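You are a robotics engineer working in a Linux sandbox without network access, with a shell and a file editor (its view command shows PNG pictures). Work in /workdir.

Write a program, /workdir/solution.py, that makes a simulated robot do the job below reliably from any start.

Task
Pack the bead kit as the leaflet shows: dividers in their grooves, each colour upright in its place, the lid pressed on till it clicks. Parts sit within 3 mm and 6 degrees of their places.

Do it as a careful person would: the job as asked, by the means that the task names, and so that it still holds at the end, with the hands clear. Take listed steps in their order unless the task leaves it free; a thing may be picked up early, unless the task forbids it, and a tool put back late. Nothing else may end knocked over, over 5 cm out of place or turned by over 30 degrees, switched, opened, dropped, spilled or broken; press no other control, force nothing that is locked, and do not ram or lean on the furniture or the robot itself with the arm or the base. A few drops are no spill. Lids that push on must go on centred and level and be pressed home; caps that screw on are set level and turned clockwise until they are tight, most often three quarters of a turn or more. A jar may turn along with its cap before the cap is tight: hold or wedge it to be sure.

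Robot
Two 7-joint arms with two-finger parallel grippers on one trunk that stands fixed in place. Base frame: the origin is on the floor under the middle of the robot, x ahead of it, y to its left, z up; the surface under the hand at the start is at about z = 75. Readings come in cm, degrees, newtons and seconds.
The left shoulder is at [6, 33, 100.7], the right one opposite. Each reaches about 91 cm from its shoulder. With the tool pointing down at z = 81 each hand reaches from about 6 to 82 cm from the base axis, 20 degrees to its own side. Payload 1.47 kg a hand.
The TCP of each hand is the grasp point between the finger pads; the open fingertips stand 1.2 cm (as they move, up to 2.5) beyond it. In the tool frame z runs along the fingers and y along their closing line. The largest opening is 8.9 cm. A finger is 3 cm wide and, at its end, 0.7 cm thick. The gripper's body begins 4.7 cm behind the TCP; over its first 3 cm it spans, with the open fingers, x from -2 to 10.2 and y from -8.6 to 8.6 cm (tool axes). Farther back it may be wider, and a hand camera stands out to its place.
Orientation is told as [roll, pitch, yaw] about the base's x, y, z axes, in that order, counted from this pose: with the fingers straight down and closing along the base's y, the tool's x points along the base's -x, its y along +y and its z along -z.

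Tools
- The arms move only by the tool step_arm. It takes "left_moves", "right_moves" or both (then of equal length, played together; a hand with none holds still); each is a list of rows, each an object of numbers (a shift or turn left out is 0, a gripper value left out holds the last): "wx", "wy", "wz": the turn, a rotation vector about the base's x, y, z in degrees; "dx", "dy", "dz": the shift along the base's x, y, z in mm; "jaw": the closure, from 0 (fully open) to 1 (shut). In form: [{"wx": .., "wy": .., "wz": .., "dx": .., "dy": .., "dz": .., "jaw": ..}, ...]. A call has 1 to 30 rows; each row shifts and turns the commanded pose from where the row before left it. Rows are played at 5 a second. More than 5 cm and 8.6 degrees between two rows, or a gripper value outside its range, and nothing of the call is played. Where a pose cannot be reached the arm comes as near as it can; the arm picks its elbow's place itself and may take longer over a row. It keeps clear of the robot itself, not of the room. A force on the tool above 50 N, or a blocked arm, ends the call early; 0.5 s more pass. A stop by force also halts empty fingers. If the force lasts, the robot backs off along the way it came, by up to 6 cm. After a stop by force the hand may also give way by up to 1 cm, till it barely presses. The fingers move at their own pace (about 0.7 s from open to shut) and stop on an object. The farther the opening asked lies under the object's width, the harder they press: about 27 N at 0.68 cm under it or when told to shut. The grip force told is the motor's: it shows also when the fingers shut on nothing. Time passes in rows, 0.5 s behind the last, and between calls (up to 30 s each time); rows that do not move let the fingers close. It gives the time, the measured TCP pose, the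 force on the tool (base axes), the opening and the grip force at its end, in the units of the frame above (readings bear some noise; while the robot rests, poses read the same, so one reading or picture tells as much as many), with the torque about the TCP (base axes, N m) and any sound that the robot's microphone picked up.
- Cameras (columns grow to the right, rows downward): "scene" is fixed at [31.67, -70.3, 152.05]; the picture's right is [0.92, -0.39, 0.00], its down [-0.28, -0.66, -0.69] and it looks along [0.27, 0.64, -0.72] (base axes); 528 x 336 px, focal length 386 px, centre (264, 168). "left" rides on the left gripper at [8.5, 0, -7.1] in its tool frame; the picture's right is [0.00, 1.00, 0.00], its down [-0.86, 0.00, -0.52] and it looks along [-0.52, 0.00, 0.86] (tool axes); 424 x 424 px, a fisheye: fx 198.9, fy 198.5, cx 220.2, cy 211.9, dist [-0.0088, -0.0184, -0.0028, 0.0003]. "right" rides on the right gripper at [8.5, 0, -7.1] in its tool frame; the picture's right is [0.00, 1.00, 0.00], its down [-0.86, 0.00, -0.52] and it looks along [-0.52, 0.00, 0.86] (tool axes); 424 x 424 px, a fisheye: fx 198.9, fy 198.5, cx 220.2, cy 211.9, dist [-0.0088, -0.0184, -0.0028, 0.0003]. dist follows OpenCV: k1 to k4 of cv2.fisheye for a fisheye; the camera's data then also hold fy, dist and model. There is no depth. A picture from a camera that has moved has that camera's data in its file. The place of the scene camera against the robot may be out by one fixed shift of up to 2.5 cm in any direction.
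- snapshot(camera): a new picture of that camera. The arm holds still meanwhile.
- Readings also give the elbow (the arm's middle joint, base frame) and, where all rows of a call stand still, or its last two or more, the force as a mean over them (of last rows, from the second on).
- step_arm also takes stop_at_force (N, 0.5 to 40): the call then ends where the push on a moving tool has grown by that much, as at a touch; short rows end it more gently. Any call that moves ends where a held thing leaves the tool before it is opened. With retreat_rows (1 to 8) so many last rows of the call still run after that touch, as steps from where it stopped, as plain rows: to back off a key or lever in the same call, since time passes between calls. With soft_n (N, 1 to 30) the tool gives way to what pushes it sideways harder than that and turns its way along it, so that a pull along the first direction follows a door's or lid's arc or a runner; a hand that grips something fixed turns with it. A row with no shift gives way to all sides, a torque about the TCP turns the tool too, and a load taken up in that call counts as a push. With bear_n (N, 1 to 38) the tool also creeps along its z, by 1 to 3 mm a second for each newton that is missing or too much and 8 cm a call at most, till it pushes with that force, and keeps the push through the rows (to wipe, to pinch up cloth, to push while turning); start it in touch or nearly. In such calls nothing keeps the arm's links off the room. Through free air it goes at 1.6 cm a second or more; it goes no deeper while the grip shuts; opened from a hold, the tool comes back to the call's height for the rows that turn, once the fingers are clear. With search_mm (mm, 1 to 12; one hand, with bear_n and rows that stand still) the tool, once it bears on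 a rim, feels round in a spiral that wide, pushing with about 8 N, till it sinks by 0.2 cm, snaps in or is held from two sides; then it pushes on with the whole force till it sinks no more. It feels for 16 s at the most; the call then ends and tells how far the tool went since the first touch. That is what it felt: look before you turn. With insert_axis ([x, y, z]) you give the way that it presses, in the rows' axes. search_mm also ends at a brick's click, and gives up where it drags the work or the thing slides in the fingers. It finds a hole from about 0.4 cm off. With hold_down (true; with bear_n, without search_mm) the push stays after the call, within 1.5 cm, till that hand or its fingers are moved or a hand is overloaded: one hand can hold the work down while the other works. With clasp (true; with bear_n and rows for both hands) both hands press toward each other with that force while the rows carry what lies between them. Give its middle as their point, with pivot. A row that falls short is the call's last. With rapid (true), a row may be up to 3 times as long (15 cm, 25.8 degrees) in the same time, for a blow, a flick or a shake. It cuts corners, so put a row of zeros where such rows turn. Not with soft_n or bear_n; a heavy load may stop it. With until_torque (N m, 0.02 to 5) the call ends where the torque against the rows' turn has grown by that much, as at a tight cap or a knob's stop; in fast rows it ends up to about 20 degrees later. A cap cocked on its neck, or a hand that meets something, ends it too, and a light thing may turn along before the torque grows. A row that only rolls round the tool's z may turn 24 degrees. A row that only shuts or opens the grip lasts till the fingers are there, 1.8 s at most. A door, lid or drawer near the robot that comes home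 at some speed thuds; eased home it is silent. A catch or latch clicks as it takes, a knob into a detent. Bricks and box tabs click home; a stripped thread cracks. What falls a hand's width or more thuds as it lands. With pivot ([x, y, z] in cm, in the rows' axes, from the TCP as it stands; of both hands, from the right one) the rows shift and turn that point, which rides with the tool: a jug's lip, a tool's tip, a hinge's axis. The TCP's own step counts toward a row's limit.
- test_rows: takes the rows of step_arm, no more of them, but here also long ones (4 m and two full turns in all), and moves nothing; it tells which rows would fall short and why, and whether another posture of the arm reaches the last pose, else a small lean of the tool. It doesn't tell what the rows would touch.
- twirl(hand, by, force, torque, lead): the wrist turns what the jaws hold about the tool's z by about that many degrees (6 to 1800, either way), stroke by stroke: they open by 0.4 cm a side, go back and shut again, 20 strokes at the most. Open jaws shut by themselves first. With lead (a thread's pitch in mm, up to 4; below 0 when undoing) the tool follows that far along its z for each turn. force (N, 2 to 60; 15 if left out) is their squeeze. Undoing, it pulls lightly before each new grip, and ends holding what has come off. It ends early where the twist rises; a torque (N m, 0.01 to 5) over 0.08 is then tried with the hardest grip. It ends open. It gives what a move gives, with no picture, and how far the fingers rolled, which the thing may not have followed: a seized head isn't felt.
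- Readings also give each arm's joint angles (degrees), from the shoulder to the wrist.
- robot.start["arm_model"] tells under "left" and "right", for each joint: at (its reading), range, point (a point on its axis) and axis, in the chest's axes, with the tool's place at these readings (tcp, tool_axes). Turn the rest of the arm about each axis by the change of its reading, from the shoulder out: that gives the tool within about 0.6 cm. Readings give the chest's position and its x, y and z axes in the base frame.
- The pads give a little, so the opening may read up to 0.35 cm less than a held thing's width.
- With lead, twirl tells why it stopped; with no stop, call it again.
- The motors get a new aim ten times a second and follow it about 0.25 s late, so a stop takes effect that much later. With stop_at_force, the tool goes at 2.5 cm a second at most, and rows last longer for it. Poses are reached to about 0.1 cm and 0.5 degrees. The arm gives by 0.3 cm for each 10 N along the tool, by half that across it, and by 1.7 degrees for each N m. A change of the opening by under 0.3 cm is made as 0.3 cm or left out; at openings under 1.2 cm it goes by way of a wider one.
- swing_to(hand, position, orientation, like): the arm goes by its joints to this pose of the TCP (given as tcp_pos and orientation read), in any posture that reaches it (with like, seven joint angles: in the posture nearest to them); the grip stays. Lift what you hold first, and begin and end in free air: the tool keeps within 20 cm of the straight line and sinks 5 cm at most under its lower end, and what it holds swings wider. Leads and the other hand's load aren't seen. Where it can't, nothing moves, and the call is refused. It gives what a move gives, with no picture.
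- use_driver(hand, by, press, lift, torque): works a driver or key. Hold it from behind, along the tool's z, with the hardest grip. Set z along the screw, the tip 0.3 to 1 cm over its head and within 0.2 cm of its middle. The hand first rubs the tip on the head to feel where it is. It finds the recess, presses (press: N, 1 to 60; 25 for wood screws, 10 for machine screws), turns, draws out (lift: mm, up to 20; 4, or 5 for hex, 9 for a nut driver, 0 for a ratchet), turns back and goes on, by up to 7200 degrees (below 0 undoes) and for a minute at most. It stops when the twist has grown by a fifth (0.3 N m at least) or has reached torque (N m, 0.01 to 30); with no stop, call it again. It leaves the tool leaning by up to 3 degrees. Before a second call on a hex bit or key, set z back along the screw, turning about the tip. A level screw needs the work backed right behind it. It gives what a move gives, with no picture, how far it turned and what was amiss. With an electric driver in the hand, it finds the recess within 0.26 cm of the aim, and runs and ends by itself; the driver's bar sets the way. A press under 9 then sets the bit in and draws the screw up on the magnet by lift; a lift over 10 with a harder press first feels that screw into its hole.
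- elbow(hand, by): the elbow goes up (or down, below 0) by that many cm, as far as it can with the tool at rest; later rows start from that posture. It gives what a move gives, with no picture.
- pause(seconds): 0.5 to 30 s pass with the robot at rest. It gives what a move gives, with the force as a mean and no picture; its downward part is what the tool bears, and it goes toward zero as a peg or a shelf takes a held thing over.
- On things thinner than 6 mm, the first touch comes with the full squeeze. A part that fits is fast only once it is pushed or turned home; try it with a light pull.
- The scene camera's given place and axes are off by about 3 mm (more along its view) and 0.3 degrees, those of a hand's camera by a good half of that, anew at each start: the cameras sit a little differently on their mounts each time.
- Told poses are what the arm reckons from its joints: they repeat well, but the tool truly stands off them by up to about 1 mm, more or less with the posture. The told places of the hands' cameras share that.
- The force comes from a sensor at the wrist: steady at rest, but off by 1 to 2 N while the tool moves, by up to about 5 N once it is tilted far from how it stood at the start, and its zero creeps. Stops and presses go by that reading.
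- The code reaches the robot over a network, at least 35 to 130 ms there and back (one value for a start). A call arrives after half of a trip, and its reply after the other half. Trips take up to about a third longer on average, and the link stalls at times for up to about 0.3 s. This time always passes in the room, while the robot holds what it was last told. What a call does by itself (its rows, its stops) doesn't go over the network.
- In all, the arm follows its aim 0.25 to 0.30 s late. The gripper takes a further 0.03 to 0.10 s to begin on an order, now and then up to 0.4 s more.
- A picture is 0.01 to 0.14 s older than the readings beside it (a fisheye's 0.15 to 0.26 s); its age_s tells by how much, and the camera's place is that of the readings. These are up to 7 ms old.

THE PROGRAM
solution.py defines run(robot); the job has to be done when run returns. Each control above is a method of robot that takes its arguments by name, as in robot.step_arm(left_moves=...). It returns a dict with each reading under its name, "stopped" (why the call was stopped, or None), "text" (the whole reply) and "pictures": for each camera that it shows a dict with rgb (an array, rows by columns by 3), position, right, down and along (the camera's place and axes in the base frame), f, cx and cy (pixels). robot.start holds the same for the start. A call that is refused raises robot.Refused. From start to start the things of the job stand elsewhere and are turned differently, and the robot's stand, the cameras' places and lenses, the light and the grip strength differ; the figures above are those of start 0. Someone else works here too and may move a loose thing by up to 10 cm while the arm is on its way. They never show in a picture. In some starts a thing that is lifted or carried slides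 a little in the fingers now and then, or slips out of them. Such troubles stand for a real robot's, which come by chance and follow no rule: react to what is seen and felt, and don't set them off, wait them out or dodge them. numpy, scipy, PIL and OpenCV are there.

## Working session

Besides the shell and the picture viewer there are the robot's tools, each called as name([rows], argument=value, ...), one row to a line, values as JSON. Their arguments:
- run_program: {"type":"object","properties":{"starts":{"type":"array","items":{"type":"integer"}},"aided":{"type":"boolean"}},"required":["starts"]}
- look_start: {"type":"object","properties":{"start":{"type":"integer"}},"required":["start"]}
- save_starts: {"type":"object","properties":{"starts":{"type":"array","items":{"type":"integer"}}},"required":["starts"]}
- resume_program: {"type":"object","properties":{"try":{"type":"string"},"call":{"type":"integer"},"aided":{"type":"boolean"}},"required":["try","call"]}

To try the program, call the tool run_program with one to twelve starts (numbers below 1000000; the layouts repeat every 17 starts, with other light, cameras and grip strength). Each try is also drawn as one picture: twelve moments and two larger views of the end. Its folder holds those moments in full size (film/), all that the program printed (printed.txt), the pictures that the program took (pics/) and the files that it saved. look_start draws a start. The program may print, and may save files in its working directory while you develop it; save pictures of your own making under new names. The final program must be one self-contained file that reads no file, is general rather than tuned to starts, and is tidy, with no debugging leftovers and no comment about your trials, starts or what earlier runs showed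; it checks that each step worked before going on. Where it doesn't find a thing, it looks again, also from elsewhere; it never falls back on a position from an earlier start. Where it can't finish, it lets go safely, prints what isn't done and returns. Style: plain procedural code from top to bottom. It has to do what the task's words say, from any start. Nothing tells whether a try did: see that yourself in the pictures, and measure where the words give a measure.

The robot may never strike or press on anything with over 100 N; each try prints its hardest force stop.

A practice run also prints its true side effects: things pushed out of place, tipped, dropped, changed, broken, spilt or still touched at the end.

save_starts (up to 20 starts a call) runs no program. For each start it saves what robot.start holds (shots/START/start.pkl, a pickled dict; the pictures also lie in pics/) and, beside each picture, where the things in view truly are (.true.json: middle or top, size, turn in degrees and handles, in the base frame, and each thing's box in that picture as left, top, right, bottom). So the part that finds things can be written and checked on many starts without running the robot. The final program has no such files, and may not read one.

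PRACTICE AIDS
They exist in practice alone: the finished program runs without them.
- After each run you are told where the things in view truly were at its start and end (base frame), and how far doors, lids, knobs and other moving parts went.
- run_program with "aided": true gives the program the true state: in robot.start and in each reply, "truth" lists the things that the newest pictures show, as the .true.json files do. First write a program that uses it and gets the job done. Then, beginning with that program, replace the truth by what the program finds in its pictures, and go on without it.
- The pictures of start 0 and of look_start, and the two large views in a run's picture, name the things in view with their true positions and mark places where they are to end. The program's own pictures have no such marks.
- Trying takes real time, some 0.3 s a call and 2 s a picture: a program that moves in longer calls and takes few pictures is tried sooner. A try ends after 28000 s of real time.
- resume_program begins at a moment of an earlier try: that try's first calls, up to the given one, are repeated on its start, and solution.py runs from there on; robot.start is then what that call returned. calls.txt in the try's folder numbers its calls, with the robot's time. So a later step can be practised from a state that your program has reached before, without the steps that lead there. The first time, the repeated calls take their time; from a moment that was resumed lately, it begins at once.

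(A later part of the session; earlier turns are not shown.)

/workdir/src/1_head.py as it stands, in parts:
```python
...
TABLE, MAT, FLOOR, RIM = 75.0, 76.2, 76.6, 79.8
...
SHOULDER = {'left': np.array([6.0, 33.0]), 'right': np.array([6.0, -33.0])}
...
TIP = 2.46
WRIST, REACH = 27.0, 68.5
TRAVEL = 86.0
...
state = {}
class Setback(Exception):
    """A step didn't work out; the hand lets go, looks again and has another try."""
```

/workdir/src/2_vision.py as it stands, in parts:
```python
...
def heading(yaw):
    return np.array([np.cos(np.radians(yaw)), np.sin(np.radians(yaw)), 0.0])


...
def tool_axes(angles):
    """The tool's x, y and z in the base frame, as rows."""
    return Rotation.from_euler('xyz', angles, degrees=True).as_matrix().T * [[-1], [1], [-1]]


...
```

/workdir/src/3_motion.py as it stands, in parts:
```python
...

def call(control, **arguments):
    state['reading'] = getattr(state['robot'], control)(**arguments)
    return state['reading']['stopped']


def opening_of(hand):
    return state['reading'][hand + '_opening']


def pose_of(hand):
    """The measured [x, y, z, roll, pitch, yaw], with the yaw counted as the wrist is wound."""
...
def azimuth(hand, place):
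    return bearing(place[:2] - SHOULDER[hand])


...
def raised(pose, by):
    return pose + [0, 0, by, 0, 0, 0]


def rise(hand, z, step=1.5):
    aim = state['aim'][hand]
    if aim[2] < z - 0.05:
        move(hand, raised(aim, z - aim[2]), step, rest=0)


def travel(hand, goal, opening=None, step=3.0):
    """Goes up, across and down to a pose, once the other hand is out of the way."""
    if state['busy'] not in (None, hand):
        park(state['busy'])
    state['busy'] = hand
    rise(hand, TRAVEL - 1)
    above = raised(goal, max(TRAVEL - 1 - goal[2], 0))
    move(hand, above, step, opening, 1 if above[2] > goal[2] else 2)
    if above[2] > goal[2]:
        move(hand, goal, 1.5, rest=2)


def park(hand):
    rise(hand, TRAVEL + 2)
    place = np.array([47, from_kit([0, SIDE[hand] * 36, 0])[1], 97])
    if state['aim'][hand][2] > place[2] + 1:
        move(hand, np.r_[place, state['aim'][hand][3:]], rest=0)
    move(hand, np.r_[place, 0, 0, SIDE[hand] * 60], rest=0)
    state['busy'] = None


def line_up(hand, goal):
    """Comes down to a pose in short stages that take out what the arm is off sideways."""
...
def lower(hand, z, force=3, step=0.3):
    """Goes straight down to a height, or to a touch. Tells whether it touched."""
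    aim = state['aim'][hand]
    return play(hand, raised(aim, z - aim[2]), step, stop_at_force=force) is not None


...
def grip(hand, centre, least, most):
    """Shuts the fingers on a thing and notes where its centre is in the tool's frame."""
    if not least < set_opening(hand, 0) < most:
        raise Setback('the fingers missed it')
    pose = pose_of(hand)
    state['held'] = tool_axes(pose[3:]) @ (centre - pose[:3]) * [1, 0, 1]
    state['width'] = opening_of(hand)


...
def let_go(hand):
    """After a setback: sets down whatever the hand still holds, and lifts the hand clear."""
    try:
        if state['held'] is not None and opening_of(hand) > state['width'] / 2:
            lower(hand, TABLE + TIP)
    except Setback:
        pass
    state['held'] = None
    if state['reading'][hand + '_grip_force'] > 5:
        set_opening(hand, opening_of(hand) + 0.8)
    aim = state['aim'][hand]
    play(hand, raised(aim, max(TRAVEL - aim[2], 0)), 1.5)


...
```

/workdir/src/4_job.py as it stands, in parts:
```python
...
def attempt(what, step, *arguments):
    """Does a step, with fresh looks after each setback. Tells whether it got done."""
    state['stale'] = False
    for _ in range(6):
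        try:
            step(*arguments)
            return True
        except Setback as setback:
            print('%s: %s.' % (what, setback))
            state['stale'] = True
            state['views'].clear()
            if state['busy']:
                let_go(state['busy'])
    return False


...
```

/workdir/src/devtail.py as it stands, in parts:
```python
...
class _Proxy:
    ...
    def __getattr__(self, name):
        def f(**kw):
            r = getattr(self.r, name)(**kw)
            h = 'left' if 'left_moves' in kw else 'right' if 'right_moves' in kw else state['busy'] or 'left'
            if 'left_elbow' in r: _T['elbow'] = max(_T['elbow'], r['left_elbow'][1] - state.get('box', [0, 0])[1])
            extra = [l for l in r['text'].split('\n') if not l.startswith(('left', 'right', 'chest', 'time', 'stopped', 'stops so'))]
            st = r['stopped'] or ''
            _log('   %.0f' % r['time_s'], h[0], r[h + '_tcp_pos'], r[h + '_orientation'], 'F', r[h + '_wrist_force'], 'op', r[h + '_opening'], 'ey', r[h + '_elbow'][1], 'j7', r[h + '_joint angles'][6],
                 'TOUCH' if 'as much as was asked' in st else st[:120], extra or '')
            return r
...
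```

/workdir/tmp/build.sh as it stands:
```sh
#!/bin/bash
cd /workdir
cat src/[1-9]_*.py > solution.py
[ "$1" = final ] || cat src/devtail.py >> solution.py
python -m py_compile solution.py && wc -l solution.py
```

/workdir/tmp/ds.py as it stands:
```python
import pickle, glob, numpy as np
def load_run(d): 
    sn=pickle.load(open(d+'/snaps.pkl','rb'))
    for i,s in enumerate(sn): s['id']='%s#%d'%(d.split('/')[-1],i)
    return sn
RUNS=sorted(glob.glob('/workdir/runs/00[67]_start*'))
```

run_program(starts=[5])

```text
start 5: the program ran to its end; ended at 54 s after 17 calls; force stops 0; side effects: none; picture: runs/014_start5/film.png
truly, at the start (base frame, cm): long divider middle [68.5, 10.0, 77.2], turned -90.0 degrees; short divider middle [62.0, 28.5, 77.2], turned 0.0 degrees; short divider middle [62.0, 32.5, 77.2], turned 0.0 degrees; short divider middle [62.0, 36.5, 77.2], turned 0.0 degrees; short divider middle [62.0, 40.5, 77.2], turned 0.0 degrees; pony bead pack middle [39.8, -9.3, 77.7], turned 61.0 degrees; pony bead pack middle [40.8, 26.4, 77.7], turned -139.0 degrees; pony bead pack middle [59.3, -6.4, 77.7], turned 155.0 degrees; pony bead pack middle [70.6, 43.2, 77.7], turned 104.0 degrees; elastic cord reel middle [73.2, -20.9, 77.0], turned 116.0 degrees; elastic cord reel middle [43.1, 32.8, 77.7], turned -32.0 degrees; pony bead pack middle [51.0, 48.0, 76.5], turned 117.0 degrees; pony bead pack middle [46.5, -7.2, 77.7], turned 134.0 degrees; pony bead pack middle [46.7, -22.4, 77.7], turned 165.0 degrees; pony bead pack middle [69.1, -14.4, 77.7], turned 38.0 degrees; bead kit lid middle [45.8, 10.0, 78.0], turned -90.0 degrees
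truly, at the end (base frame, cm): long divider middle [68.5, 10.0, 77.2], turned -90.0 degrees; short divider middle [62.0, 28.5, 77.2], turned 0.0 degrees; short divider middle [62.0, 32.5, 77.2], turned 0.0 degrees; short divider middle [62.0, 36.5, 77.2], turned 0.0 degrees; short divider middle [62.0, 40.5, 77.2], turned 0.0 degrees; pony bead pack middle [39.8, -9.3, 77.7], turned 61.0 degrees; pony bead pack middle [40.8, 26.4, 77.7], turned -139.0 degrees; pony bead pack middle [59.3, -6.4, 77.7], turned 155.0 degrees; pony bead pack middle [70.6, 43.2, 77.7], turned 104.0 degrees; elastic cord reel middle [73.2, -20.9, 77.0], turned 116.0 degrees; elastic cord reel middle [43.1, 32.8, 77.7], turned -32.0 degrees; pony bead pack middle [51.0, 48.0, 76.5], turned 117.0 degrees; pony bead pack middle [46.5, -7.2, 77.7], turned 134.0 degrees; pony bead pack middle [46.7, -22.4, 77.7], turned 165.0 degrees; pony bead pack middle [69.1, -14.4, 77.7], turned 38.0 degrees; bead kit lid middle [45.8, 10.0, 78.0], turned -90.0 degrees
park l 5 [46.97, 45.96, 97.04] [-0.1, -0.3, 60.1] [67.7, -36.2, -71.9, 122.7, -36.0, 73.4, -108.6] [4.6, 49.72, 125.3] 
park r 9 [47.04, -26.04, 96.99] [0.0, 0.0, -60.0] [-5.6, -10.4, 14.4, 127.3, 2.9, 62.8, -112.8] [5.8, -31.7, 130.39] 
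elbow l 11 [46.97, 45.92, 97.03] [0.0, -0.2, 59.9] [41.8, -14.1, -55.4, 124.6, -13.0, 64.0, -127.0] [5.7, 39.08, 129.79] 
elbow l 12 [46.97, 45.92, 96.99] [0.0, -0.2, 59.9] [14.4, -9.0, -30.4, 124.9, -5.2, 62.8, -133.4] [6.6, 35.6, 130.29] 
go l 16 [55.93, 9.86, 86.0] [-0.1, -0.1, -0.4] [31.1, 22.0, -7.0, 106.7, 3.4, 51.4, -157.8] [19.8, 25.4, 125.89] 
go l 19 [58.9, -6.45, 84.95] [0.2, 0.0, 73.0] [46.6, 45.7, -15.3, 71.3, 12.1, 64.8, -76.4] [23.8, 16.09, 117.5] 
go l 23 [44.96, 39.97, 92.95] [0.0, 0.1, 44.9] [28.1, -14.3, -36.6, 135.5, -10.1, 56.6, -137.1] [4.69, 37.29, 130.1] 
go l 27 [65.07, 37.92, 92.93] [-0.1, 0.0, 174.8] [26.0, 31.0, -39.6, 88.6, 20.6, 68.0, -22.7] [24.1, 27.9, 123.67] 
go l 32 [42.05, 29.88, 88.06] [0.3, 0.0, 29.8] [36.2, -15.6, -31.0, 146.2, -11.0, 48.0, -136.5] [4.7, 37.31, 130.1] 
go l 40 [50.09, 35.05, 85.15] [0.0, -25.1, -89.9] [18.3, 10.3, -32.3, 127.4, 36.7, 56.4, 52.1] [16.01, 32.59, 128.71] 
go l 46 [50.12, 35.04, 85.17] [0.1, 52.1, 89.8] [15.7, 28.6, -45.0, 117.0, 61.1, 88.9, -150.6] [23.59, 31.89, 124.69] 
go l 49 [56.05, 10.03, 86.21] [0.1, -0.2, -0.1] [55.5, 25.8, -34.8, 106.0, 17.8, 53.5, -167.4] [17.89, 21.02, 125.22] 
go l 52 [47.06, 46.16, 97.27] [0.0, 0.3, 60.0] [44.4, -14.3, -58.0, 123.6, -13.1, 64.9, -127.1] [5.9, 39.31, 129.81] 
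elbow l 54 [47.05, 46.09, 97.22] [0.0, 0.2, 59.9] [25.1, -9.7, -40.7, 123.9, -6.9, 63.8, -132.2] [6.51, 36.5, 130.31]
```

```bash
cd /workdir
grep -l "left the tool" runs/*/log.txt; for f in $(grep -l "left the tool" runs/*/log.txt); do echo == $f; grep -B3 -A1 "left the tool" $f | cut -c1-170; done; grep -A12 "left the tool" runs/012_start11/log.txt | grep TRUTH
```

```text
runs/007_start8/log.txt
runs/012_start11/log.txt
== runs/007_start8/log.txt
95.7 >[62.0, 27.5, 79.8, 0.0, 0.0, 0.0] l [62.0, 27.48, 79.77] [-0.1, -0.1, 0.1] F [0.0, 0.0, 0.7] op 1.79 0.1 el [25.01, 30.51, 123.5] j7 -175.9  
97.0 grip 0 l [61.99, 27.5, 79.78] [-0.1, -0.1, 0.1] F [0.1, 0.8, 0.6] op 0.23 24.4 el [25.01, 30.51, 123.5] j7 -175.9  
  snap 30 short gripped
98.4 >[62.0, 27.5, 85.0, 0.0, 0.0, 0.0] l [61.98, 27.45, 83.5] [-0.1, -0.2, 0.1] F [-0.1, 0.3, 0.7] op 0.0 22.6 el [23.39, 30.67, 124.7] j7 -175.5 stopped in row 5 (left 
101.5 >[59.0, 7.4, 85.0, -0.1, -0.2, 0.1] l [59.03, 7.43, 84.9] [-0.1, -0.1, 0.1] F [0.0, 0.4, 0.3] op 0.0 22.9 el [23.41, 25.3, 123.61] j7 -152.9  
--
137.0 >[62.0, 35.5, 79.8, 0.0, 0.0, 0.0] l [61.97, 35.62, 79.71] [-0.1, -0.1, -0.2] F [0.0, 0.2, 0.2] op 1.79 0.1 el [24.79, 38.2, 123.19] j7 -173.2  
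138.2 grip 0 l [61.97, 35.61, 79.71] [-0.1, -0.1, -0.2] F [0.1, -0.2, 0.4] op 0.23 25.5 el [24.79, 38.2, 123.19] j7 -173.2  
  snap 40 short gripped
140.1 >[62.0, 35.5, 85.0, 0.0, 0.0, 0.0] l [61.93, 35.65, 84.92] [-0.1, -0.1, -0.2] F [0.0, 0.2, 0.1] op 0.0 21.9 el [22.71, 37.7, 124.88] j7 -174.9 stopped in row 7 (lef
145.0 >[59.0, -2.4, 85.0, -0.1, -0.1, -0.2] l [58.91, -2.37, 84.93] [0.0, -0.1, -0.2] F [0.0, 0.4, 0.0] op 0.0 22.5 el [27.81, 24.91, 119.31] j7 -135.3  
== runs/012_start11/log.txt
   384 l [45.66, 28.1, 80.75] [0.1, -0.1, 22.9] F [-0.1, 0.0, -0.1] op 3.16 ey 33.1 j7 -147.3  
   385 l [45.62, 28.1, 84.98] [0.1, -0.2, 22.9] F [-0.3, 0.2, -0.3] op 3.16 ey 31.69 j7 -151.7  
>> put_in_cell (left, {kind=green centre=[45.63 28.08 77.7 ] tilt=0 yaw=-5.89 gain=17.96 quality=0.91}, 3)
   386 l [49.23, 24.04, 85.07] [0.2, -0.1, 19.0] F [-0.3, 0.3, -0.3] op 0.0 ey 32.79 j7 -146.0 stopped in row 3 (left hand): the held thing left the tool; the commanded p
!! SETBACK in put_in_cell it slipped out of the fingers
--
   490 r [58.88, -23.51, 80.78] [-0.3, -0.2, -29.5] F [0.2, -0.4, -0.4] op 3.16 ey -25.4 j7 -150.1  
   492 r [58.93, -23.48, 85.0] [-0.3, -0.2, -29.5] F [0.2, -0.1, -0.2] op 3.16 ey -25.88 j7 -149.0  
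>> put_in_cell (right, {kind=reel centre=[ 58.98 -23.49  77.7 ] tilt=0 yaw=8.46 gain=13.60 quality=1.35}, 4)
   493 r [63.07, -9.76, 85.27] [-0.7, 0.1, -12.7] F [0.6, 0.6, -0.2] op 0.0 ey -21.4 j7 -152.5 stopped in row 6 (right hand): the held thing left the tool; the commanded 
!! SETBACK in put_in_cell it slipped out of the fingers
     TRUTH pony bead pack [46.0, 27.9, 77.7] -125.0 0
     TRUTH elastic cord reel [61.5, -14.6, 77.7] 130.0 0
```

```bash
cd /workdir; python - <<'E'
import re
p='src/3_motion.py'; s=open(p).read()
s=s.replace('''def call(control, **arguments):
    state['reading'] = getattr(state['robot'], control)(**arguments)
    return state['reading']['stopped']
''','''def call(control, **arguments):
    try:
        state['reading'] = getattr(state['robot'], control)(**arguments)
    except state['robot'].Refused as refusal:
        raise Setback('the robot refused: %s' % refusal)
    return state['reading']['stopped']
''')
s=s.replace('''def travel(hand, goal, opening=None, step=3.0):''','''def raise_elbow(hand):
    """Keeps the elbow over the line to the wrist, clear of the wall and of the joints' ends."""
    for _ in range(4):
        aim = state['aim'][hand]
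        sideways = heading(azimuth(hand, aim[:3] - WRIST * tool_axes(aim[3:])[2]) + 90)[:2]
        if abs((state['reading'][hand + '_elbow'][:2] - SHOULDER[hand]) @ sideways) < 3:
            return
        call('elbow', hand=hand, by=15)
        state['aim'][hand] = pose_of(hand)


def travel(hand, goal, opening=None, step=3.0):''')
s=s.replace('''    rise(hand, TRAVEL - 1)
    above = raised''','''    rise(hand, TRAVEL - 1)
    raise_elbow(hand)
    above = raised''')
s=s.replace('''    rise(hand, TRAVEL + 2)
    place =''','''    rise(hand, TRAVEL + 2)
    raise_elbow(hand)
    place =''')
s=s.replace('''    state['width'] = opening_of(hand)
''','''    state['width'], state['source'] = opening_of(hand), pose
''')
s=s.replace('''    """After a setback: sets down whatever the hand still holds, and lifts the hand clear."""
    try:
        if state['held'] is not None and opening_of(hand) > state['width'] / 2:
            lower(hand, TABLE + TIP)
    except Setback:
        pass
''','''    """After a setback: puts back whatever the hand still holds, and lifts the hand clear."""
    try:
        if state['held'] is not None and opening_of(hand) > state['width'] / 2:
            travel(hand, raised(state['source'], 3))
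            line_up(hand, raised(state['source'], 1.5))
            lower(hand, TABLE + TIP)
    except Setback:
        pass
''')
open(p,'w').write(s)
p='src/4_job.py'; s=open(p).read()
s=s.replace('''    if state['busy']:
        park(state['busy'])''','''    if state['busy']:
        attempt('moving clear', park, state['busy'])''')
open(p,'w').write(s)
p='src/devtail.py'; s=open(p).read()
s=s.replace("'j7', r[h + '_joint angles'][6],","'j3', r[h + '_joint angles'][2], 'j7', r[h + '_joint angles'][6], name if name != 'step_arm' else '',")
s=s.replace("h = 'left' if 'left_moves' in kw","h = kw['hand'] if 'hand' in kw else 'left' if 'left_moves' in kw")
open(p,'w').write(s)
E
tmp/build.sh
```

```text
1192 solution.py
```

run_program(starts=[5,12,8,7], aided=true)

```text
start 5: the program ran to its end; ended at 687 s after 471 calls; force stops 0; side effects: none; picture: runs/015_start5/film.png
truly, at the start (base frame, cm): long divider middle [68.5, 10.0, 77.2], turned -90.0 degrees; short divider middle [62.0, 28.5, 77.2], turned 0.0 degrees; short divider middle [62.0, 32.5, 77.2], turned 0.0 degrees; short divider middle [62.0, 36.5, 77.2], turned 0.0 degrees; short divider middle [62.0, 40.5, 77.2], turned 0.0 degrees; pony bead pack middle [39.8, -9.3, 77.7], turned 61.0 degrees; pony bead pack middle [40.8, 26.4, 77.7], turned -139.0 degrees; pony bead pack middle [59.3, -6.4, 77.7], turned 155.0 degrees; pony bead pack middle [70.6, 43.2, 77.7], turned 104.0 degrees; elastic cord reel middle [73.2, -20.9, 77.0], turned 116.0 degrees; elastic cord reel middle [43.1, 32.8, 77.7], turned -32.0 degrees; pony bead pack middle [51.0, 48.0, 76.5], turned 117.0 degrees; pony bead pack middle [46.5, -7.2, 77.7], turned 134.0 degrees; pony bead pack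 middle [46.7, -22.4, 77.7], turned 165.0 degrees; pony bead pack middle [69.1, -14.4, 77.7], turned 38.0 degrees; bead kit lid middle [45.8, 10.0, 78.0], turned -90.0 degrees
truly, at the end (base frame, cm): long divider middle [59.1, 10.0, 77.6], turned -90.0 degrees; short divider middle [59.1, 17.3, 77.6], turned 0.0 degrees; short divider middle [59.1, 12.4, 77.6], turned 0.0 degrees; short divider middle [59.0, 7.5, 77.6], turned 0.0 degrees; short divider middle [59.0, 2.6, 77.6], turned 0.0 degrees; pony bead pack middle [61.5, 19.8, 78.1], turned 80.0 degrees; pony bead pack middle [61.5, 14.8, 78.1], turned -166.0 degrees; pony bead pack middle [61.5, 10.0, 78.1], turned 81.0 degrees; pony bead pack middle [61.6, 5.0, 78.1], turned 65.0 degrees; elastic cord reel middle [56.7, 19.8, 78.1], turned 24.0 degrees; elastic cord reel middle [61.4, 0.2, 78.1], turned -61.0 degrees; pony bead pack middle [56.8, 15.0, 78.1], turned 69.0 degrees; pony bead pack middle [56.7, 10.0, 78.1], turned 141.0 degrees; pony bead pack middle [56.6, 5.1, 78.1], turned -169.0 degrees; pony bead pack middle [56.7, 0.2, 78.1], turned 60.0 degrees; bead kit lid middle [59.1, 9.9, 80.4], turned -90.0 degrees
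short divider 1: it slipped out of the fingers.
The kit is packed and its lid has clicked.
elbow 36.0 time 686 pics 85

start 12: the program ran to its end; ended at 773 s after 442 calls; force stops 0; side effects: none; picture: runs/015_start12/film.png
truly, at the start (base frame, cm): long divider middle [73.5, -10.0, 77.2], turned -90.0 degrees; short divider middle [67.0, 8.5, 77.2], turned 0.0 degrees; short divider middle [67.0, 12.5, 77.2], turned 0.0 degrees; short divider middle [67.0, 16.5, 77.2], turned 0.0 degrees; short divider middle [67.0, 20.5, 77.2], turned 0.0 degrees; pony bead pack middle [72.2, -44.0, 77.7], turned 55.0 degrees; pony bead pack middle [55.0, 10.8, 77.7], turned -100.0 degrees; pony bead pack middle [70.5, -28.5, 77.7], turned -90.0 degrees; pony bead pack middle [47.1, 18.8, 77.7], turned -84.0 degrees; elastic cord reel middle [53.6, -42.7, 77.7], turned -77.0 degrees; elastic cord reel middle [61.9, 25.6, 77.7], turned 124.0 degrees; pony bead pack middle [54.7, 25.1, 77.7], turned -98.0 degrees; pony bead pack middle [59.1, -26.7, 77.7], turned 162.0 degrees; pony bead pack middle [50.3, -32.6, 77.7], turned 39.0 degrees; pony bead pack middle [71.0, -37.2, 77.7], turned 101.0 degrees; bead kit lid middle [50.8, -10.0, 78.0], turned -90.0 degrees
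truly, at the end (base frame, cm): long divider middle [64.1, -9.9, 77.6], turned -90.0 degrees; short divider middle [64.1, -2.6, 77.6], turned 0.0 degrees; short divider middle [64.0, -7.5, 77.6], turned 0.0 degrees; short divider middle [64.1, -12.4, 77.6], turned 0.0 degrees; short divider middle [64.0, -17.3, 77.6], turned 0.0 degrees; pony bead pack middle [66.6, -0.2, 78.1], turned 102.0 degrees; pony bead pack middle [66.5, -5.0, 78.1], turned -102.0 degrees; pony bead pack middle [66.6, -10.0, 78.1], turned -54.0 degrees; pony bead pack middle [47.1, 18.8, 77.7], turned -84.0 degrees; elastic cord reel middle [53.6, -42.7, 77.7], turned -77.0 degrees; elastic cord reel middle [61.9, 25.6, 77.7], turned 124.0 degrees; pony bead pack middle [59.1, -26.7, 77.7], turned 162.0 degrees; pony bead pack middle [50.3, -32.6, 77.7], turned 39.0 degrees; pony bead pack middle [71.0, -37.2, 77.7], turned 101.0 degrees; bead kit lid middle [50.8, -10.0, 78.0], turned -90.0 degrees; pink t-shirt middle [77.5, -63.8, 77.6], its own corners (two of the hem, then the upper outer ends) [[72.0, -66.1, 75.6], [74.6, -61.4, 75.2], [78.4, -67.1, 75.1], [77.4, -49.2, 75.7]], the middle of its top edge [81.5, -59.9, 75.2], 20% lying open
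cell 4 (green): the pose is out of reach.
cell 4 (green): the pose is out of reach.
cell 4 (green): the pose is out of reach.
cell 4 (green): the pose is out of reach.
cell 4 (green): the pose is out of reach.
cell 4 (green): the pose is out of reach.
Not done: cell 4 (green), cell 5 (reel), cell 6 (reel), cell 7 (pink), cell 8 (purple), cell 9 (blue), cell 10 (teal), lid
moving clear: the pose is out of reach.
moving clear: the pose is out of reach.
moving clear: the pose is out of reach.
moving clear: the pose is out of reach.
elbow 44.7 time 773 pics 97

start 8: the program ran to its end; ended at 885 s after 600 calls; force stops 0; side effects: none; picture: runs/015_start8/film.png
truly, at the start (base frame, cm): long divider middle [68.5, 5.0, 77.2], turned -90.0 degrees; short divider middle [62.0, 23.5, 77.2], turned 0.0 degrees; short divider middle [62.0, 27.5, 77.2], turned 0.0 degrees; short divider middle [62.0, 31.5, 77.2], turned 0.0 degrees; short divider middle [62.0, 35.5, 77.2], turned 0.0 degrees; pony bead pack middle [67.4, -30.0, 77.7], turned -136.0 degrees; pony bead pack middle [58.0, 44.8, 76.6], turned 2.0 degrees; pony bead pack middle [63.8, -15.4, 77.7], turned 169.0 degrees; pony bead pack middle [49.7, 44.7, 76.6], turned 177.0 degrees; elastic cord reel middle [48.0, -19.2, 77.7], turned -93.0 degrees; elastic cord reel middle [45.9, 29.4, 77.7], turned -56.0 degrees; pony bead pack middle [35.9, 20.7, 76.6], turned 95.0 degrees; pony bead pack middle [56.5, -14.1, 77.7], turned 171.0 degrees; pony bead pack middle [59.0, -22.3, 77.7], turned -74.0 degrees; pony bead pack middle [67.3, -22.0, 77.7], turned 96.0 degrees; bead kit lid middle [45.8, 5.0, 78.0], turned -90.0 degrees
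truly, at the end (base frame, cm): long divider middle [59.1, 4.9, 77.6], turned -90.0 degrees; short divider middle [59.1, 12.2, 77.6], turned 0.0 degrees; short divider middle [59.1, 7.3, 77.6], turned 0.0 degrees; short divider middle [59.1, 2.5, 77.6], turned 0.0 degrees; short divider middle [59.0, -2.4, 77.6], turned 0.0 degrees; pony bead pack middle [61.6, 14.8, 78.1], turned -85.0 degrees; pony bead pack middle [61.5, 9.8, 78.1], turned 106.0 degrees; pony bead pack middle [61.6, 5.0, 78.1], turned -168.0 degrees; pony bead pack middle [61.6, 0.0, 78.1], turned 37.0 degrees; elastic cord reel middle [61.5, -4.8, 78.1], turned -71.0 degrees; elastic cord reel middle [56.7, 14.7, 78.1], turned -80.0 degrees; pony bead pack middle [56.7, 9.7, 78.1], turned -165.0 degrees; pony bead pack middle [56.7, 4.9, 78.1], turned -169.0 degrees; pony bead pack middle [56.7, 0.0, 78.1], turned -46.0 degrees; pony bead pack middle [56.7, -4.9, 78.1], turned 124.0 degrees; bead kit lid middle [59.1, 4.9, 80.4], turned -90.0 degrees
cell 1 (red): it slipped out of the fingers.
The kit is packed and its lid has clicked.
elbow 36.8 time 885 pics 97

start 7: the program ran to its end; ended at 836 s after 508 calls; force stops 0; side effects: none; picture: runs/015_start7/film.png
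truly, at the start (base frame, cm): long divider middle [63.5, 0.0, 77.2], turned -90.0 degrees; short divider middle [57.0, 18.5, 77.2], turned 0.0 degrees; short divider middle [57.0, 22.5, 77.2], turned 0.0 degrees; short divider middle [57.0, 26.5, 77.2], turned 0.0 degrees; short divider middle [57.0, 30.5, 77.2], turned 0.0 degrees; pony bead pack middle [47.3, -32.6, 77.7], turned 147.0 degrees; pony bead pack middle [39.4, 16.4, 77.7], turned 16.0 degrees; pony bead pack middle [59.4, -19.9, 77.7], turned 149.0 degrees; pony bead pack middle [36.4, 21.7, 77.7], turned -161.0 degrees; elastic cord reel middle [41.0, -27.3, 77.7], turned 66.0 degrees; elastic cord reel middle [37.5, 33.1, 77.7], turned -111.0 degrees; pony bead pack middle [70.1, 30.3, 76.6], turned -95.0 degrees; pony bead pack middle [50.7, -16.4, 77.7], turned -52.0 degrees; pony bead pack middle [61.8, -33.5, 77.7], turned -154.0 degrees; pony bead pack middle [66.3, -15.5, 77.7], turned -105.0 degrees; bead kit lid middle [40.8, 0.0, 78.0], turned -90.0 degrees
truly, at the end (base frame, cm): long divider middle [53.9, 0.0, 77.6], turned -90.0 degrees; short divider middle [53.9, 8.7, 78.6], turned 0.0 degrees; short divider middle [53.8, 7.3, 78.8], turned -1.0 degrees; short divider middle [53.8, 7.2, 79.9], turned 0.0 degrees; pony bead pack middle [47.2, -32.6, 77.7], turned 147.0 degrees; pony bead pack middle [39.3, 16.4, 77.7], turned 16.0 degrees; pony bead pack middle [59.3, -19.9, 77.7], turned 149.0 degrees; pony bead pack middle [36.3, 21.7, 77.7], turned -161.0 degrees; elastic cord reel middle [40.9, -27.3, 77.7], turned 66.0 degrees; pony bead pack middle [70.1, 30.3, 76.6], turned -95.0 degrees; pony bead pack middle [50.6, -16.4, 77.7], turned -52.0 degrees; pony bead pack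 middle [61.7, -33.5, 77.7], turned -154.0 degrees; pony bead pack middle [66.2, -15.5, 77.7], turned -105.0 degrees; bead kit lid middle [40.7, 0.0, 78.0], turned -90.0 degrees; pink t-shirt middle [67.5, -53.8, 77.6], its own corners (two of the hem, then the upper outer ends) [[62.0, -56.1, 75.6], [64.6, -51.4, 75.2], [68.4, -57.1, 75.1], [67.4, -39.2, 75.7]], the middle of its top edge [71.5, -49.9, 75.2], 20% lying open; bead kit case middle [53.8, 0.0, 78.0], turned -90.0 degrees
short divider 1: the divider is not down in its grooves.
short divider 1: the divider is not down in its grooves.
short divider 1: the divider is not down in its grooves.
short divider 1: the divider is not down in its grooves.
short divider 1: it is nowhere to be seen.
short divider 1: it is nowhere to be seen.
Not done: short divider 1, short divider 2, short divider 3, short divider 4, cell 1 (red), cell 2 (orange), cell 3 (yellow), cell 4 (green), cell 5 (reel), cell 6 (reel), cell 7 (pink), cell 8 (purple), cell 9 (blue), cell 10 (teal), lid
elbow 38.5 time 836 pics 128
```

```bash
cd /workdir; n=$(grep -n "put_round (3)" runs/015_start12/log.txt | head -1 | cut -d: -f1); sed -n "$((n)),$((n+32))p" runs/015_start12/log.txt | sed -e 's/, /,/g' | cut -c1-170; echo; n=$(grep -n "put_divider ((0, 7.35" runs/015_start7/log.txt | head -1 | cut -d: -f1); sed -n "$((n-6)),$((n+50))p" runs/015_start7/log.txt | sed -e 's/, /,/g'| cut -c1-170
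```

```text
>> put_round (3)
>> pick_round (right,{kind=green centre=[47.05 18.63 77.7 ] tilt=0 yaw=1.09 gain=14.39 quality=0.88})
   336 r [66.4,-10.06,86.01] [0.0,0.1,0.4] F [-0.2,-0.2,-0.2] op 5.53 ey -28.5 j3 20.8 j7 -151.3 elbow  
   337 r [66.4,-10.06,86.01] [0.0,0.1,0.4] F [-0.4,0.0,-0.1] op 5.53 ey -28.5 j3 20.8 j7 -151.3 elbow  
   338 r [66.4,-10.06,86.01] [0.0,0.1,0.4] F [0.0,-0.3,-0.4] op 5.53 ey -28.5 j3 20.8 j7 -151.3 elbow  
   338 r [66.4,-10.06,86.01] [0.0,0.1,0.4] F [-0.1,0.0,-0.5] op 5.53 ey -28.5 j3 20.8 j7 -151.3 elbow  
   341 r [49.43,6.91,85.94] [0.0,-0.1,11.4] F [-0.3,0.0,-0.4] op 4.64 ey -24.21 j3 28.4 j7 -137.8   
  snap 41 right
   342 r [49.46,6.91,85.97] [0.1,-0.1,11.4] F [-0.2,0.0,0.0] op 4.64 ey -22.22 j3 14.4 j7 -143.4 elbow  
   344 r [47.84,14.85,85.37] [-0.1,0.0,11.5] F [0.1,-0.1,-0.1] op 4.64 ey -18.11 j3 15.3 j7 -136.4   
   345 r [47.85,14.8,85.35] [0.0,0.0,11.5] F [-0.3,-0.1,-0.2] op 4.64 ey -18.1 j3 15.3 j7 -136.4   
   346 r [47.86,14.8,85.35] [0.0,0.0,11.5] F [-0.3,0.1,0.1] op 4.64 ey -18.1 j3 15.3 j7 -136.4   
!! SETBACK in pick_round the pose is out of reach
!! SETBACK in put_round the pose is out of reach
>> let_go (right)
   347 r [47.81,14.78,85.96] [0.0,0.0,11.5] F [-0.1,-0.1,-0.4] op 4.64 ey -18.19 j3 15.4 j7 -136.5   
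>> put_round (3)
>> survey (right,0)
   350 r [59.92,-14.03,93.01] [0.1,0.0,-15.6] F [-0.2,-0.3,0.0] op 0.0 ey -28.59 j3 5.4 j7 -143.6   
  snap 42 right
   352 r [67.98,-30.01,93.02] [-0.1,0.1,-32.1] F [-0.2,0.0,0.0] op 0.0 ey -32.01 j3 -0.4 j7 -145.3   
  snap 43 right
   354 r [53.94,-30.04,93.01] [0.0,-0.1,-31.6] F [-0.2,0.3,-0.1] op 0.0 ey -32.6 j3 0.6 j7 -144.8   
  snap 44 right
   357 r [59.01,-45.03,93.04] [-0.1,0.1,-47.6] F [-0.1,0.1,-0.2] op 0.0 ey -34.71 j3 -10.4 j7 -147.4   
  snap 45 right
   361 r [68.75,-37.81,93.04] [-0.2,0.2,-174.4] F [-0.5,-0.1,-0.3] op 0.0 ey -30.81 j3 -22.9 j7 -17.7   
  snap 46 right
>> survey (left,0)
   362 r [68.74,-37.82,93.04] [-0.2,0.1,-174.3] F [-0.1,-0.1,-0.1] op 0.0 ey -33.29 j3 -8.0 j7 -12.8 elbow  
   366 r [46.96,-46.1,96.94] [0.5,-0.1,-60.1] F [0.1,-0.2,0.3] op 0.0 ey -33.71 j3 -4.9 j7 -137.2   
   369 l [56.99,-3.93,93.04] [0.3,0.0,-0.8] F [-0.2,0.4,-0.2] op 0.0 ey 21.39 j3 4.0 j7 -143.4   
  snap 47 left

   84 r [53.92,0.2,84.99] [0.1,0.1,-90.3] F [0.3,0.0,0.1] op 1.48 ey -24.1 j3 11.3 j7 -50.6   
   88 r [51.84,0.16,87.04] [0.1,0.1,0.1] F [0.0,-0.3,0.1] op 8.88 ey -27.19 j3 28.6 j7 -134.5   
  snap 16 right
     TRUTH long divider [53.9,0.0,77.6] -90.0 0
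  = fit_outline  -> ([53.92 -0.13 79.8  -0.02],1.00) 
  = fit_outline  -> ([53.92 -0.13 78.6  -0.2 ],0.94) 
>> put_divider ((0,7.35),9.70)
  = find_dividers ((pic3,pic4,pic5,pic6,pic7,pic9,pic10,pic11,pic12,pic13),9.70) -> ([56.93 18.32 78.2  87.98],[56.93 22.22 78.2  87.98],[57.08 26.27 78.2  87.98],[57.08 
  = plan_divider ([56.93 18.32 78.2 ],177.98,[53.93  7.22  0.  ]) -> (left,-2.02,0,0.00) 
   89 r [51.87,0.13,88.06] [0.1,0.1,0.1] F [-0.1,-0.4,-0.4] op 8.88 ey -27.31 j3 28.9 j7 -134.8   
   90 r [51.83,0.17,88.11] [0.1,0.1,0.1] F [0.1,0.0,0.1] op 8.88 ey -27.3 j3 28.9 j7 -134.8 elbow  
   91 r [51.83,0.17,88.11] [0.1,0.1,0.1] F [0.2,0.0,0.0] op 8.88 ey -27.3 j3 28.9 j7 -134.8 elbow  
   92 r [51.83,0.17,88.11] [0.1,0.1,0.1] F [0.2,-0.1,0.1] op 8.88 ey -27.3 j3 28.9 j7 -134.8 elbow  
   92 r [51.83,0.17,88.11] [0.1,0.1,0.1] F [0.2,0.1,0.0] op 8.88 ey -27.3 j3 28.9 j7 -134.8 elbow  
   96 r [47.07,-36.11,96.95] [-0.3,-0.2,-60.0] F [0.1,-0.3,-0.1] op 8.88 ey -32.0 j3 9.6 j7 -125.7   
   98 l [56.91,18.24,84.92] [-0.5,0.0,-1.9] F [0.0,-0.3,0.1] op 1.81 ey 28.9 j3 -0.5 j7 -166.4   
   100 l [56.93,18.21,83.1] [-0.5,0.0,-1.8] F [0.2,-0.6,-0.2] op 1.81 ey 28.71 j3 -0.4 j7 -166.4   
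  snap 17 left
  = fit_outline  -> ([57.   18.48 78.2  89.34],1.00) 
   101 l [57.04,18.51,81.75] [0.0,0.2,-0.8] F [0.2,-0.3,0.3] op 1.81 ey 28.53 j3 -0.6 j7 -165.2   
   102 l [57.0,18.47,81.34] [0.0,0.1,-0.3] F [0.3,-0.4,0.2] op 1.81 ey 28.4 j3 -0.6 j7 -164.7   
   103 l [57.02,18.44,80.95] [0.0,0.1,-0.8] F [0.0,-0.4,0.0] op 1.81 ey 28.39 j3 -0.5 j7 -165.1   
   104 l [57.01,18.48,79.4] [0.0,0.1,-0.8] F [0.1,-0.2,0.0] op 1.81 ey 28.2 j3 -0.3 j7 -165.1   
   106 l [57.05,18.48,79.5] [0.1,-0.2,-0.8] F [-0.4,0.0,1.0] op 0.22 ey 28.21 j3 -0.4 j7 -164.9   
   107 l [57.01,18.53,84.79] [0.1,-0.1,-0.8] F [0.1,-0.2,-0.1] op 0.22 ey 28.99 j3 0.1 j7 -164.8   
   110 l [54.0,7.23,84.74] [0.1,0.0,-0.3] F [0.1,-0.1,0.0] op 0.22 ey 25.71 j3 1.9 j7 -151.4   
  snap 18 left
     TRUTH short divider [54.0,7.2,82.4] 0.0 0
  = fit_outline  -> ([53.9  -0.08 79.8  -0.34],1.00) 
  = fit_outline  -> ([53.94  7.27 78.6  -0.34],0.93) 
>> feel_in (left,[54.    7.27 79.9   0.    0.   -0.34],3.60,1.50)
   111 l [53.98,7.21,84.63] [0.1,0.0,-0.3] F [0.2,-0.4,0.3] op 0.22 ey 25.7 j3 1.9 j7 -151.4   
   112 l [53.99,7.3,84.19] [0.1,0.0,-0.3] F [-0.2,-0.3,-0.1] op 0.22 ey 25.7 j3 1.9 j7 -151.4   
   113 l [54.0,7.3,83.83] [0.1,0.0,-0.3] F [0.1,-0.3,0.0] op 0.22 ey 25.61 j3 2.0 j7 -151.4   
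   114 l [54.01,7.28,83.41] [0.1,0.1,-0.3] F [0.0,-0.1,0.2] op 0.22 ey 25.49 j3 2.0 j7 -151.4   
   116 l [54.09,7.27,81.86] [-0.1,-0.1,-0.6] F [0.1,-0.5,0.0] op 0.22 ey 25.31 j3 2.3 j7 -151.5  TOUCH 
>> wiggle (left,[54.    7.27 79.9   0.    0.   -0.34],0.12)
   120 l [53.94,7.27,81.06] [-0.1,-0.1,-0.5] F [-0.4,-0.1,2.7] op 0.22 ey 25.19 j3 2.4 j7 -151.3   
   122 l [53.94,7.14,81.1] [-0.2,-0.2,-0.6] F [-0.4,-1.7,3.3] op 1.48 ey 25.19 j3 2.5 j7 -151.3   
>> divider_is_home (left,(0,7.35),9.70)
   123 l [53.96,7.3,84.86] [-0.1,-0.1,-0.5] F [0.0,-0.3,0.3] op 1.48 ey 25.99 j3 2.9 j7 -151.3   
   124 l [51.89,15.24,86.96] [-0.1,-0.1,-0.5] F [-0.1,-0.3,0.4] op 3.0 ey 29.3 j3 1.5 j7 -159.1   
  snap 19 left
     TRUTH short divider [54.0,7.3,77.6] 0.0 0
  = fit_outline  -> ([53.87 -0.56 79.8   0.2 ],1.00) 
  = fit_outline  -> ([53.84  7.18 78.6  89.62],0.99) 
!! SETBACK in put_divider the divider is not down in its grooves
>> let_go (left)
   125 l [51.9,15.22,86.94] [-0.1,-0.1,-0.5] F [0.0,-0.3,0.3] op 3.0 ey 29.19 j3 1.5 j7 -159.1   
>> put_divider ((0,7.35),9.70)
>> survey (left,0)
   127 l [49.81,3.4,92.9] [-0.1,-0.3,1.1] F [-0.1,-0.5,0.1] op 0.0 ey 26.99 j3 7.2 j7 -143.5   
  snap 20 left
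   130 l [57.74,19.44,92.87] [-0.2,0.1,20.3] F [-0.1,-0.2,0.0] op 0.0 ey 29.79 j3 -0.9 j7 -145.3   
  snap 21 left
   132 l [43.72,19.39,92.91] [-0.1,-0.2,15.0] F [-0.1,-0.4,-0.1] op 0.0 ey 32.92 j3 2.1 j7 -145.5   
  snap 22 left
```

```bash
cd /workdir/tmp; cat lib.py; cat zoom.py; python zoom.py 015_start7 4 300x200 1 19:54,0,79.8
```

```text
import sys; sys.path.insert(0,'/workdir/tmp')
import warnings; warnings.filterwarnings('ignore')
exec(open('/workdir/src/1_head.py').read()+open('/workdir/src/2_vision.py').read())
from ds import load_run, RUNS
from cam import save
import pickle
def P(s,offset=np.zeros(3)): return prepare(s['pic'],np.r_[s['pos'],s['ori']],s['op'],offset)
def setbox(sn):
    X,Y,_=[t for t in sn[0]['truth'] if 'long' in t['name']][0]['centre']; state['box']=np.array([X-9.5,Y,RIM,0]); return X,Y
def sheet(ims,cols,f='/workdir/tmp/a.png'):
    ims=[np.dstack([i]*3) if i.ndim==2 else i for i in ims]
    H=max(i.shape[0] for i in ims);W=max(i.shape[1] for i in ims)
    ims=[cv2.copyMakeBorder(np.uint8(i),0,H-i.shape[0],0,W-i.shape[1],0) for i in ims]
    while len(ims)%cols: ims.append(np.zeros_like(ims[0]))
    save(f,np.vstack([np.hstack(ims[i:i+cols]) for i in range(0,len(ims),cols)]))
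def label(im,t):
    im=np.ascontiguousarray(im); cv2.putText(im,t,(2,12),0,0.42,(255,255,0),1); return im
def load2(d):
    """dataset with the TCP taken from the camera's place, and per-hand offsets"""
    sn=load_run(d); setbox(sn); mount={}
    for s in sn[:3]:
        if s['cam']!='scene': mount[s['cam']]=tool_axes(s['ori'])@(np.array(s['pic']['position'])-s['pos'])
    for s in sn:
        if s['cam']!='scene': s['pos']=np.array(s['pic']['position'])-mount[s['cam']]@tool_axes(s['ori'])
    off={}
    for h in SIDE:
        o=[camera_offset(P(s)) for s in sn if s['cam']==h and s['tag'] in('long over','short over') and s['op']>.1 and abs(s['ori'][1])<3]
        o=[v for v in o if v is not None]
        off[h]=np.median(o,0) if o else None; off[h+'all']=o
    return sn,off
import glob
def load3(d):
    """new-style dataset: returns snaps, list of true rounds (start)"""
    sn=load_run(d); state['box']=[s for s in sn if s['tag']=='survey'][-1]['box'].copy()
    return sn
def Q(s): 
    return prepare(s['pic'],np.r_[s['pos'],s['ori']],s['op'],s['off'])
def true_rounds(sn):
    T={}
    for s in sn:
        for t in s['truth']:
            if 'pack' in t['name'] or 'reel' in t['name']: T[tuple(t['centre'])]=t
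    return list(T.values())
SURVEYS=sorted(glob.glob('/workdir/runs/010_*'))+['/workdir/runs/009_start2']
from lib import *
# zoom.py RUN k size  idx:x,y,z ...
sn=load_run('/workdir/runs/'+sys.argv[1]); k=float(sys.argv[2]); w,h=map(int,sys.argv[3].split('x')); ims=[]
for a in sys.argv[5:]:
    i,p=a.split(':'); s=sn[int(i)]; state['box']=s['box']; pic=Q(s)
    px=project(pic,np.array(list(map(float,p.split(',')))))
    im=cv2.getRectSubPix(pic['rgb'],(w,h),tuple(map(float,px)))
    im=cv2.resize(im,None,fx=k,fy=k,interpolation=cv2.INTER_CUBIC); im=np.clip(im*(230/np.percentile(im,99)),0,255)
    ims.append(label(np.uint8(im),i+' '+s['tag']))
sheet(ims,int(sys.argv[4]))
```

View /workdir/tmp/a.png

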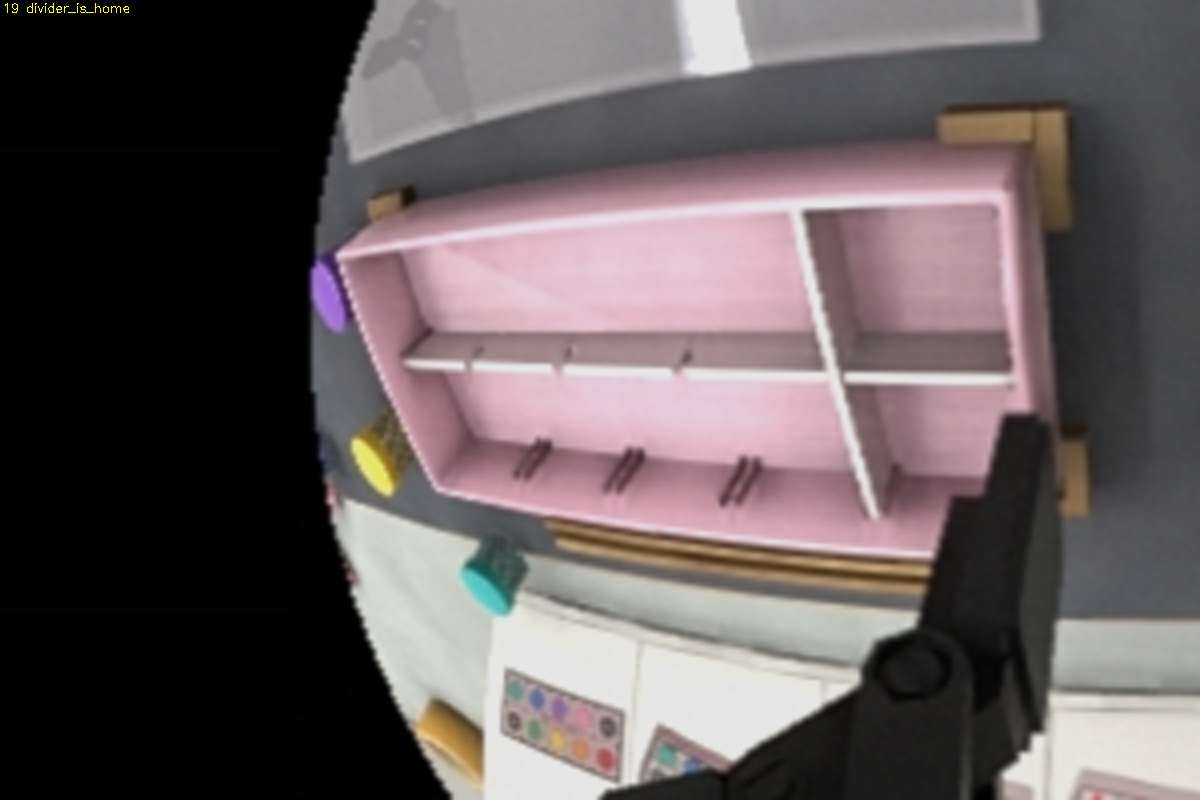

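```bash
cd /workdir
for f in runs/015_start5/log.txt runs/015_start8/log.txt; do echo == $f; grep -B4 -A12 "left the tool" $f | grep -v -E "snap|survey|elbow" | sed -e 's/, /,/g'| cut -c1-150|head -12;  done; cd tmp; python zoom.py 015_start7 3 400x300 1 5:57,24,77
```

```text
== runs/015_start5/log.txt
   112 l [61.88,28.41,81.42] [-0.1,0.1,0.1] F [0.0,0.0,0.1] op 1.84 ey 34.29 j3 14.1 j7 -169.2   
   113 l [61.92,28.48,81.03] [-0.1,0.0,-0.4] F [0.0,0.0,-0.3] op 1.84 ey 34.39 j3 14.1 j7 -169.7   
   114 l [61.92,28.47,79.49] [-0.1,0.1,-0.4] F [0.0,-0.2,-0.2] op 1.84 ey 34.41 j3 13.8 j7 -169.3   
   116 l [61.92,28.48,79.51] [-0.1,0.0,-0.4] F [0.3,-0.1,0.2] op 0.24 ey 34.41 j3 13.9 j7 -169.3   
   117 l [61.97,28.51,83.63] [-0.1,0.0,-0.4] F [0.2,-0.1,-0.1] op 0.0 ey 34.31 j3 15.0 j7 -170.1  stopped in row 5 (left hand): the held thing left th
!! SETBACK in put_divider it slipped out of the fingers
>> let_go (left)
   118 l [61.96,28.5,83.6] [-0.1,0.0,-0.4] F [0.2,-0.2,-0.2] op 0.8 ey 34.41 j3 15.0 j7 -170.1   
   120 l [61.99,28.51,85.97] [-0.1,0.0,-0.4] F [0.4,0.1,-0.3] op 0.8 ey 34.32 j3 15.5 j7 -170.6   
>> put_divider ((0,7.35),9.70)
   122 l [54.89,13.93,93.03] [-0.1,-0.1,13.8] F [0.3,0.2,-0.1] op 0.0 ey 30.71 j3 20.7 j7 -141.2   
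   124 l [63.02,29.89,93.07] [0.0,0.2,31.8] F [0.5,0.2,0.2] op 0.0 ey 33.9 j3 12.2 j7 -142.0   
== runs/015_start8/log.txt
   274 r [67.17,-29.99,85.03] [-0.1,0.3,-37.3] F [0.3,-0.5,-0.5] op 3.17 ey -30.8 j3 -6.0 j7 -142.4   
>> set_aside (right,{kind=red centre=[ 67.22 -30.03  77.7 ] tilt=0 yaw=21.26 gain=13.42 quality=0.92},{'right','left'})
  = free_spot (right,{kind=red centre=[ 67.22 -30.03  77.7 ] tilt=0 yaw=21.26 gain=13.42 quality=0.92},{'right','left'}) -> [ 42.95 -14.03  76.2 ] 
   277 r [42.84,-13.91,85.97] [-0.1,0.4,-7.8] F [0.3,-0.5,-0.5] op 3.17 ey -30.72 j3 7.2 j7 -145.1   
   278 r [42.93,-13.98,82.8] [-0.1,0.4,-7.8] F [0.6,-0.5,-0.3] op 0.0 ey -29.99 j3 7.2 j7 -144.6  stopped in row 3 (right hand): the held thing left t
!! SETBACK in set_aside it slipped out of the fingers
!! SETBACK in put_round it slipped out of the fingers
>> let_go (right)
   280 r [42.91,-14.0,82.75] [-0.1,0.4,-7.8] F [0.6,-0.5,-0.3] op 0.81 ey -29.99 j3 7.2 j7 -144.6   
   281 r [42.95,-13.95,86.02] [-0.1,0.4,-7.8] F [0.6,-0.5,-0.4] op 0.81 ey -30.71 j3 7.4 j7 -145.2   
>> put_round (0)
   284 r [54.99,1.02,92.96] [0.0,0.2,-0.4] F [0.4,-0.4,-0.3] op 0.0 ey -24.29 j3 11.2 j7 -141.5   
```

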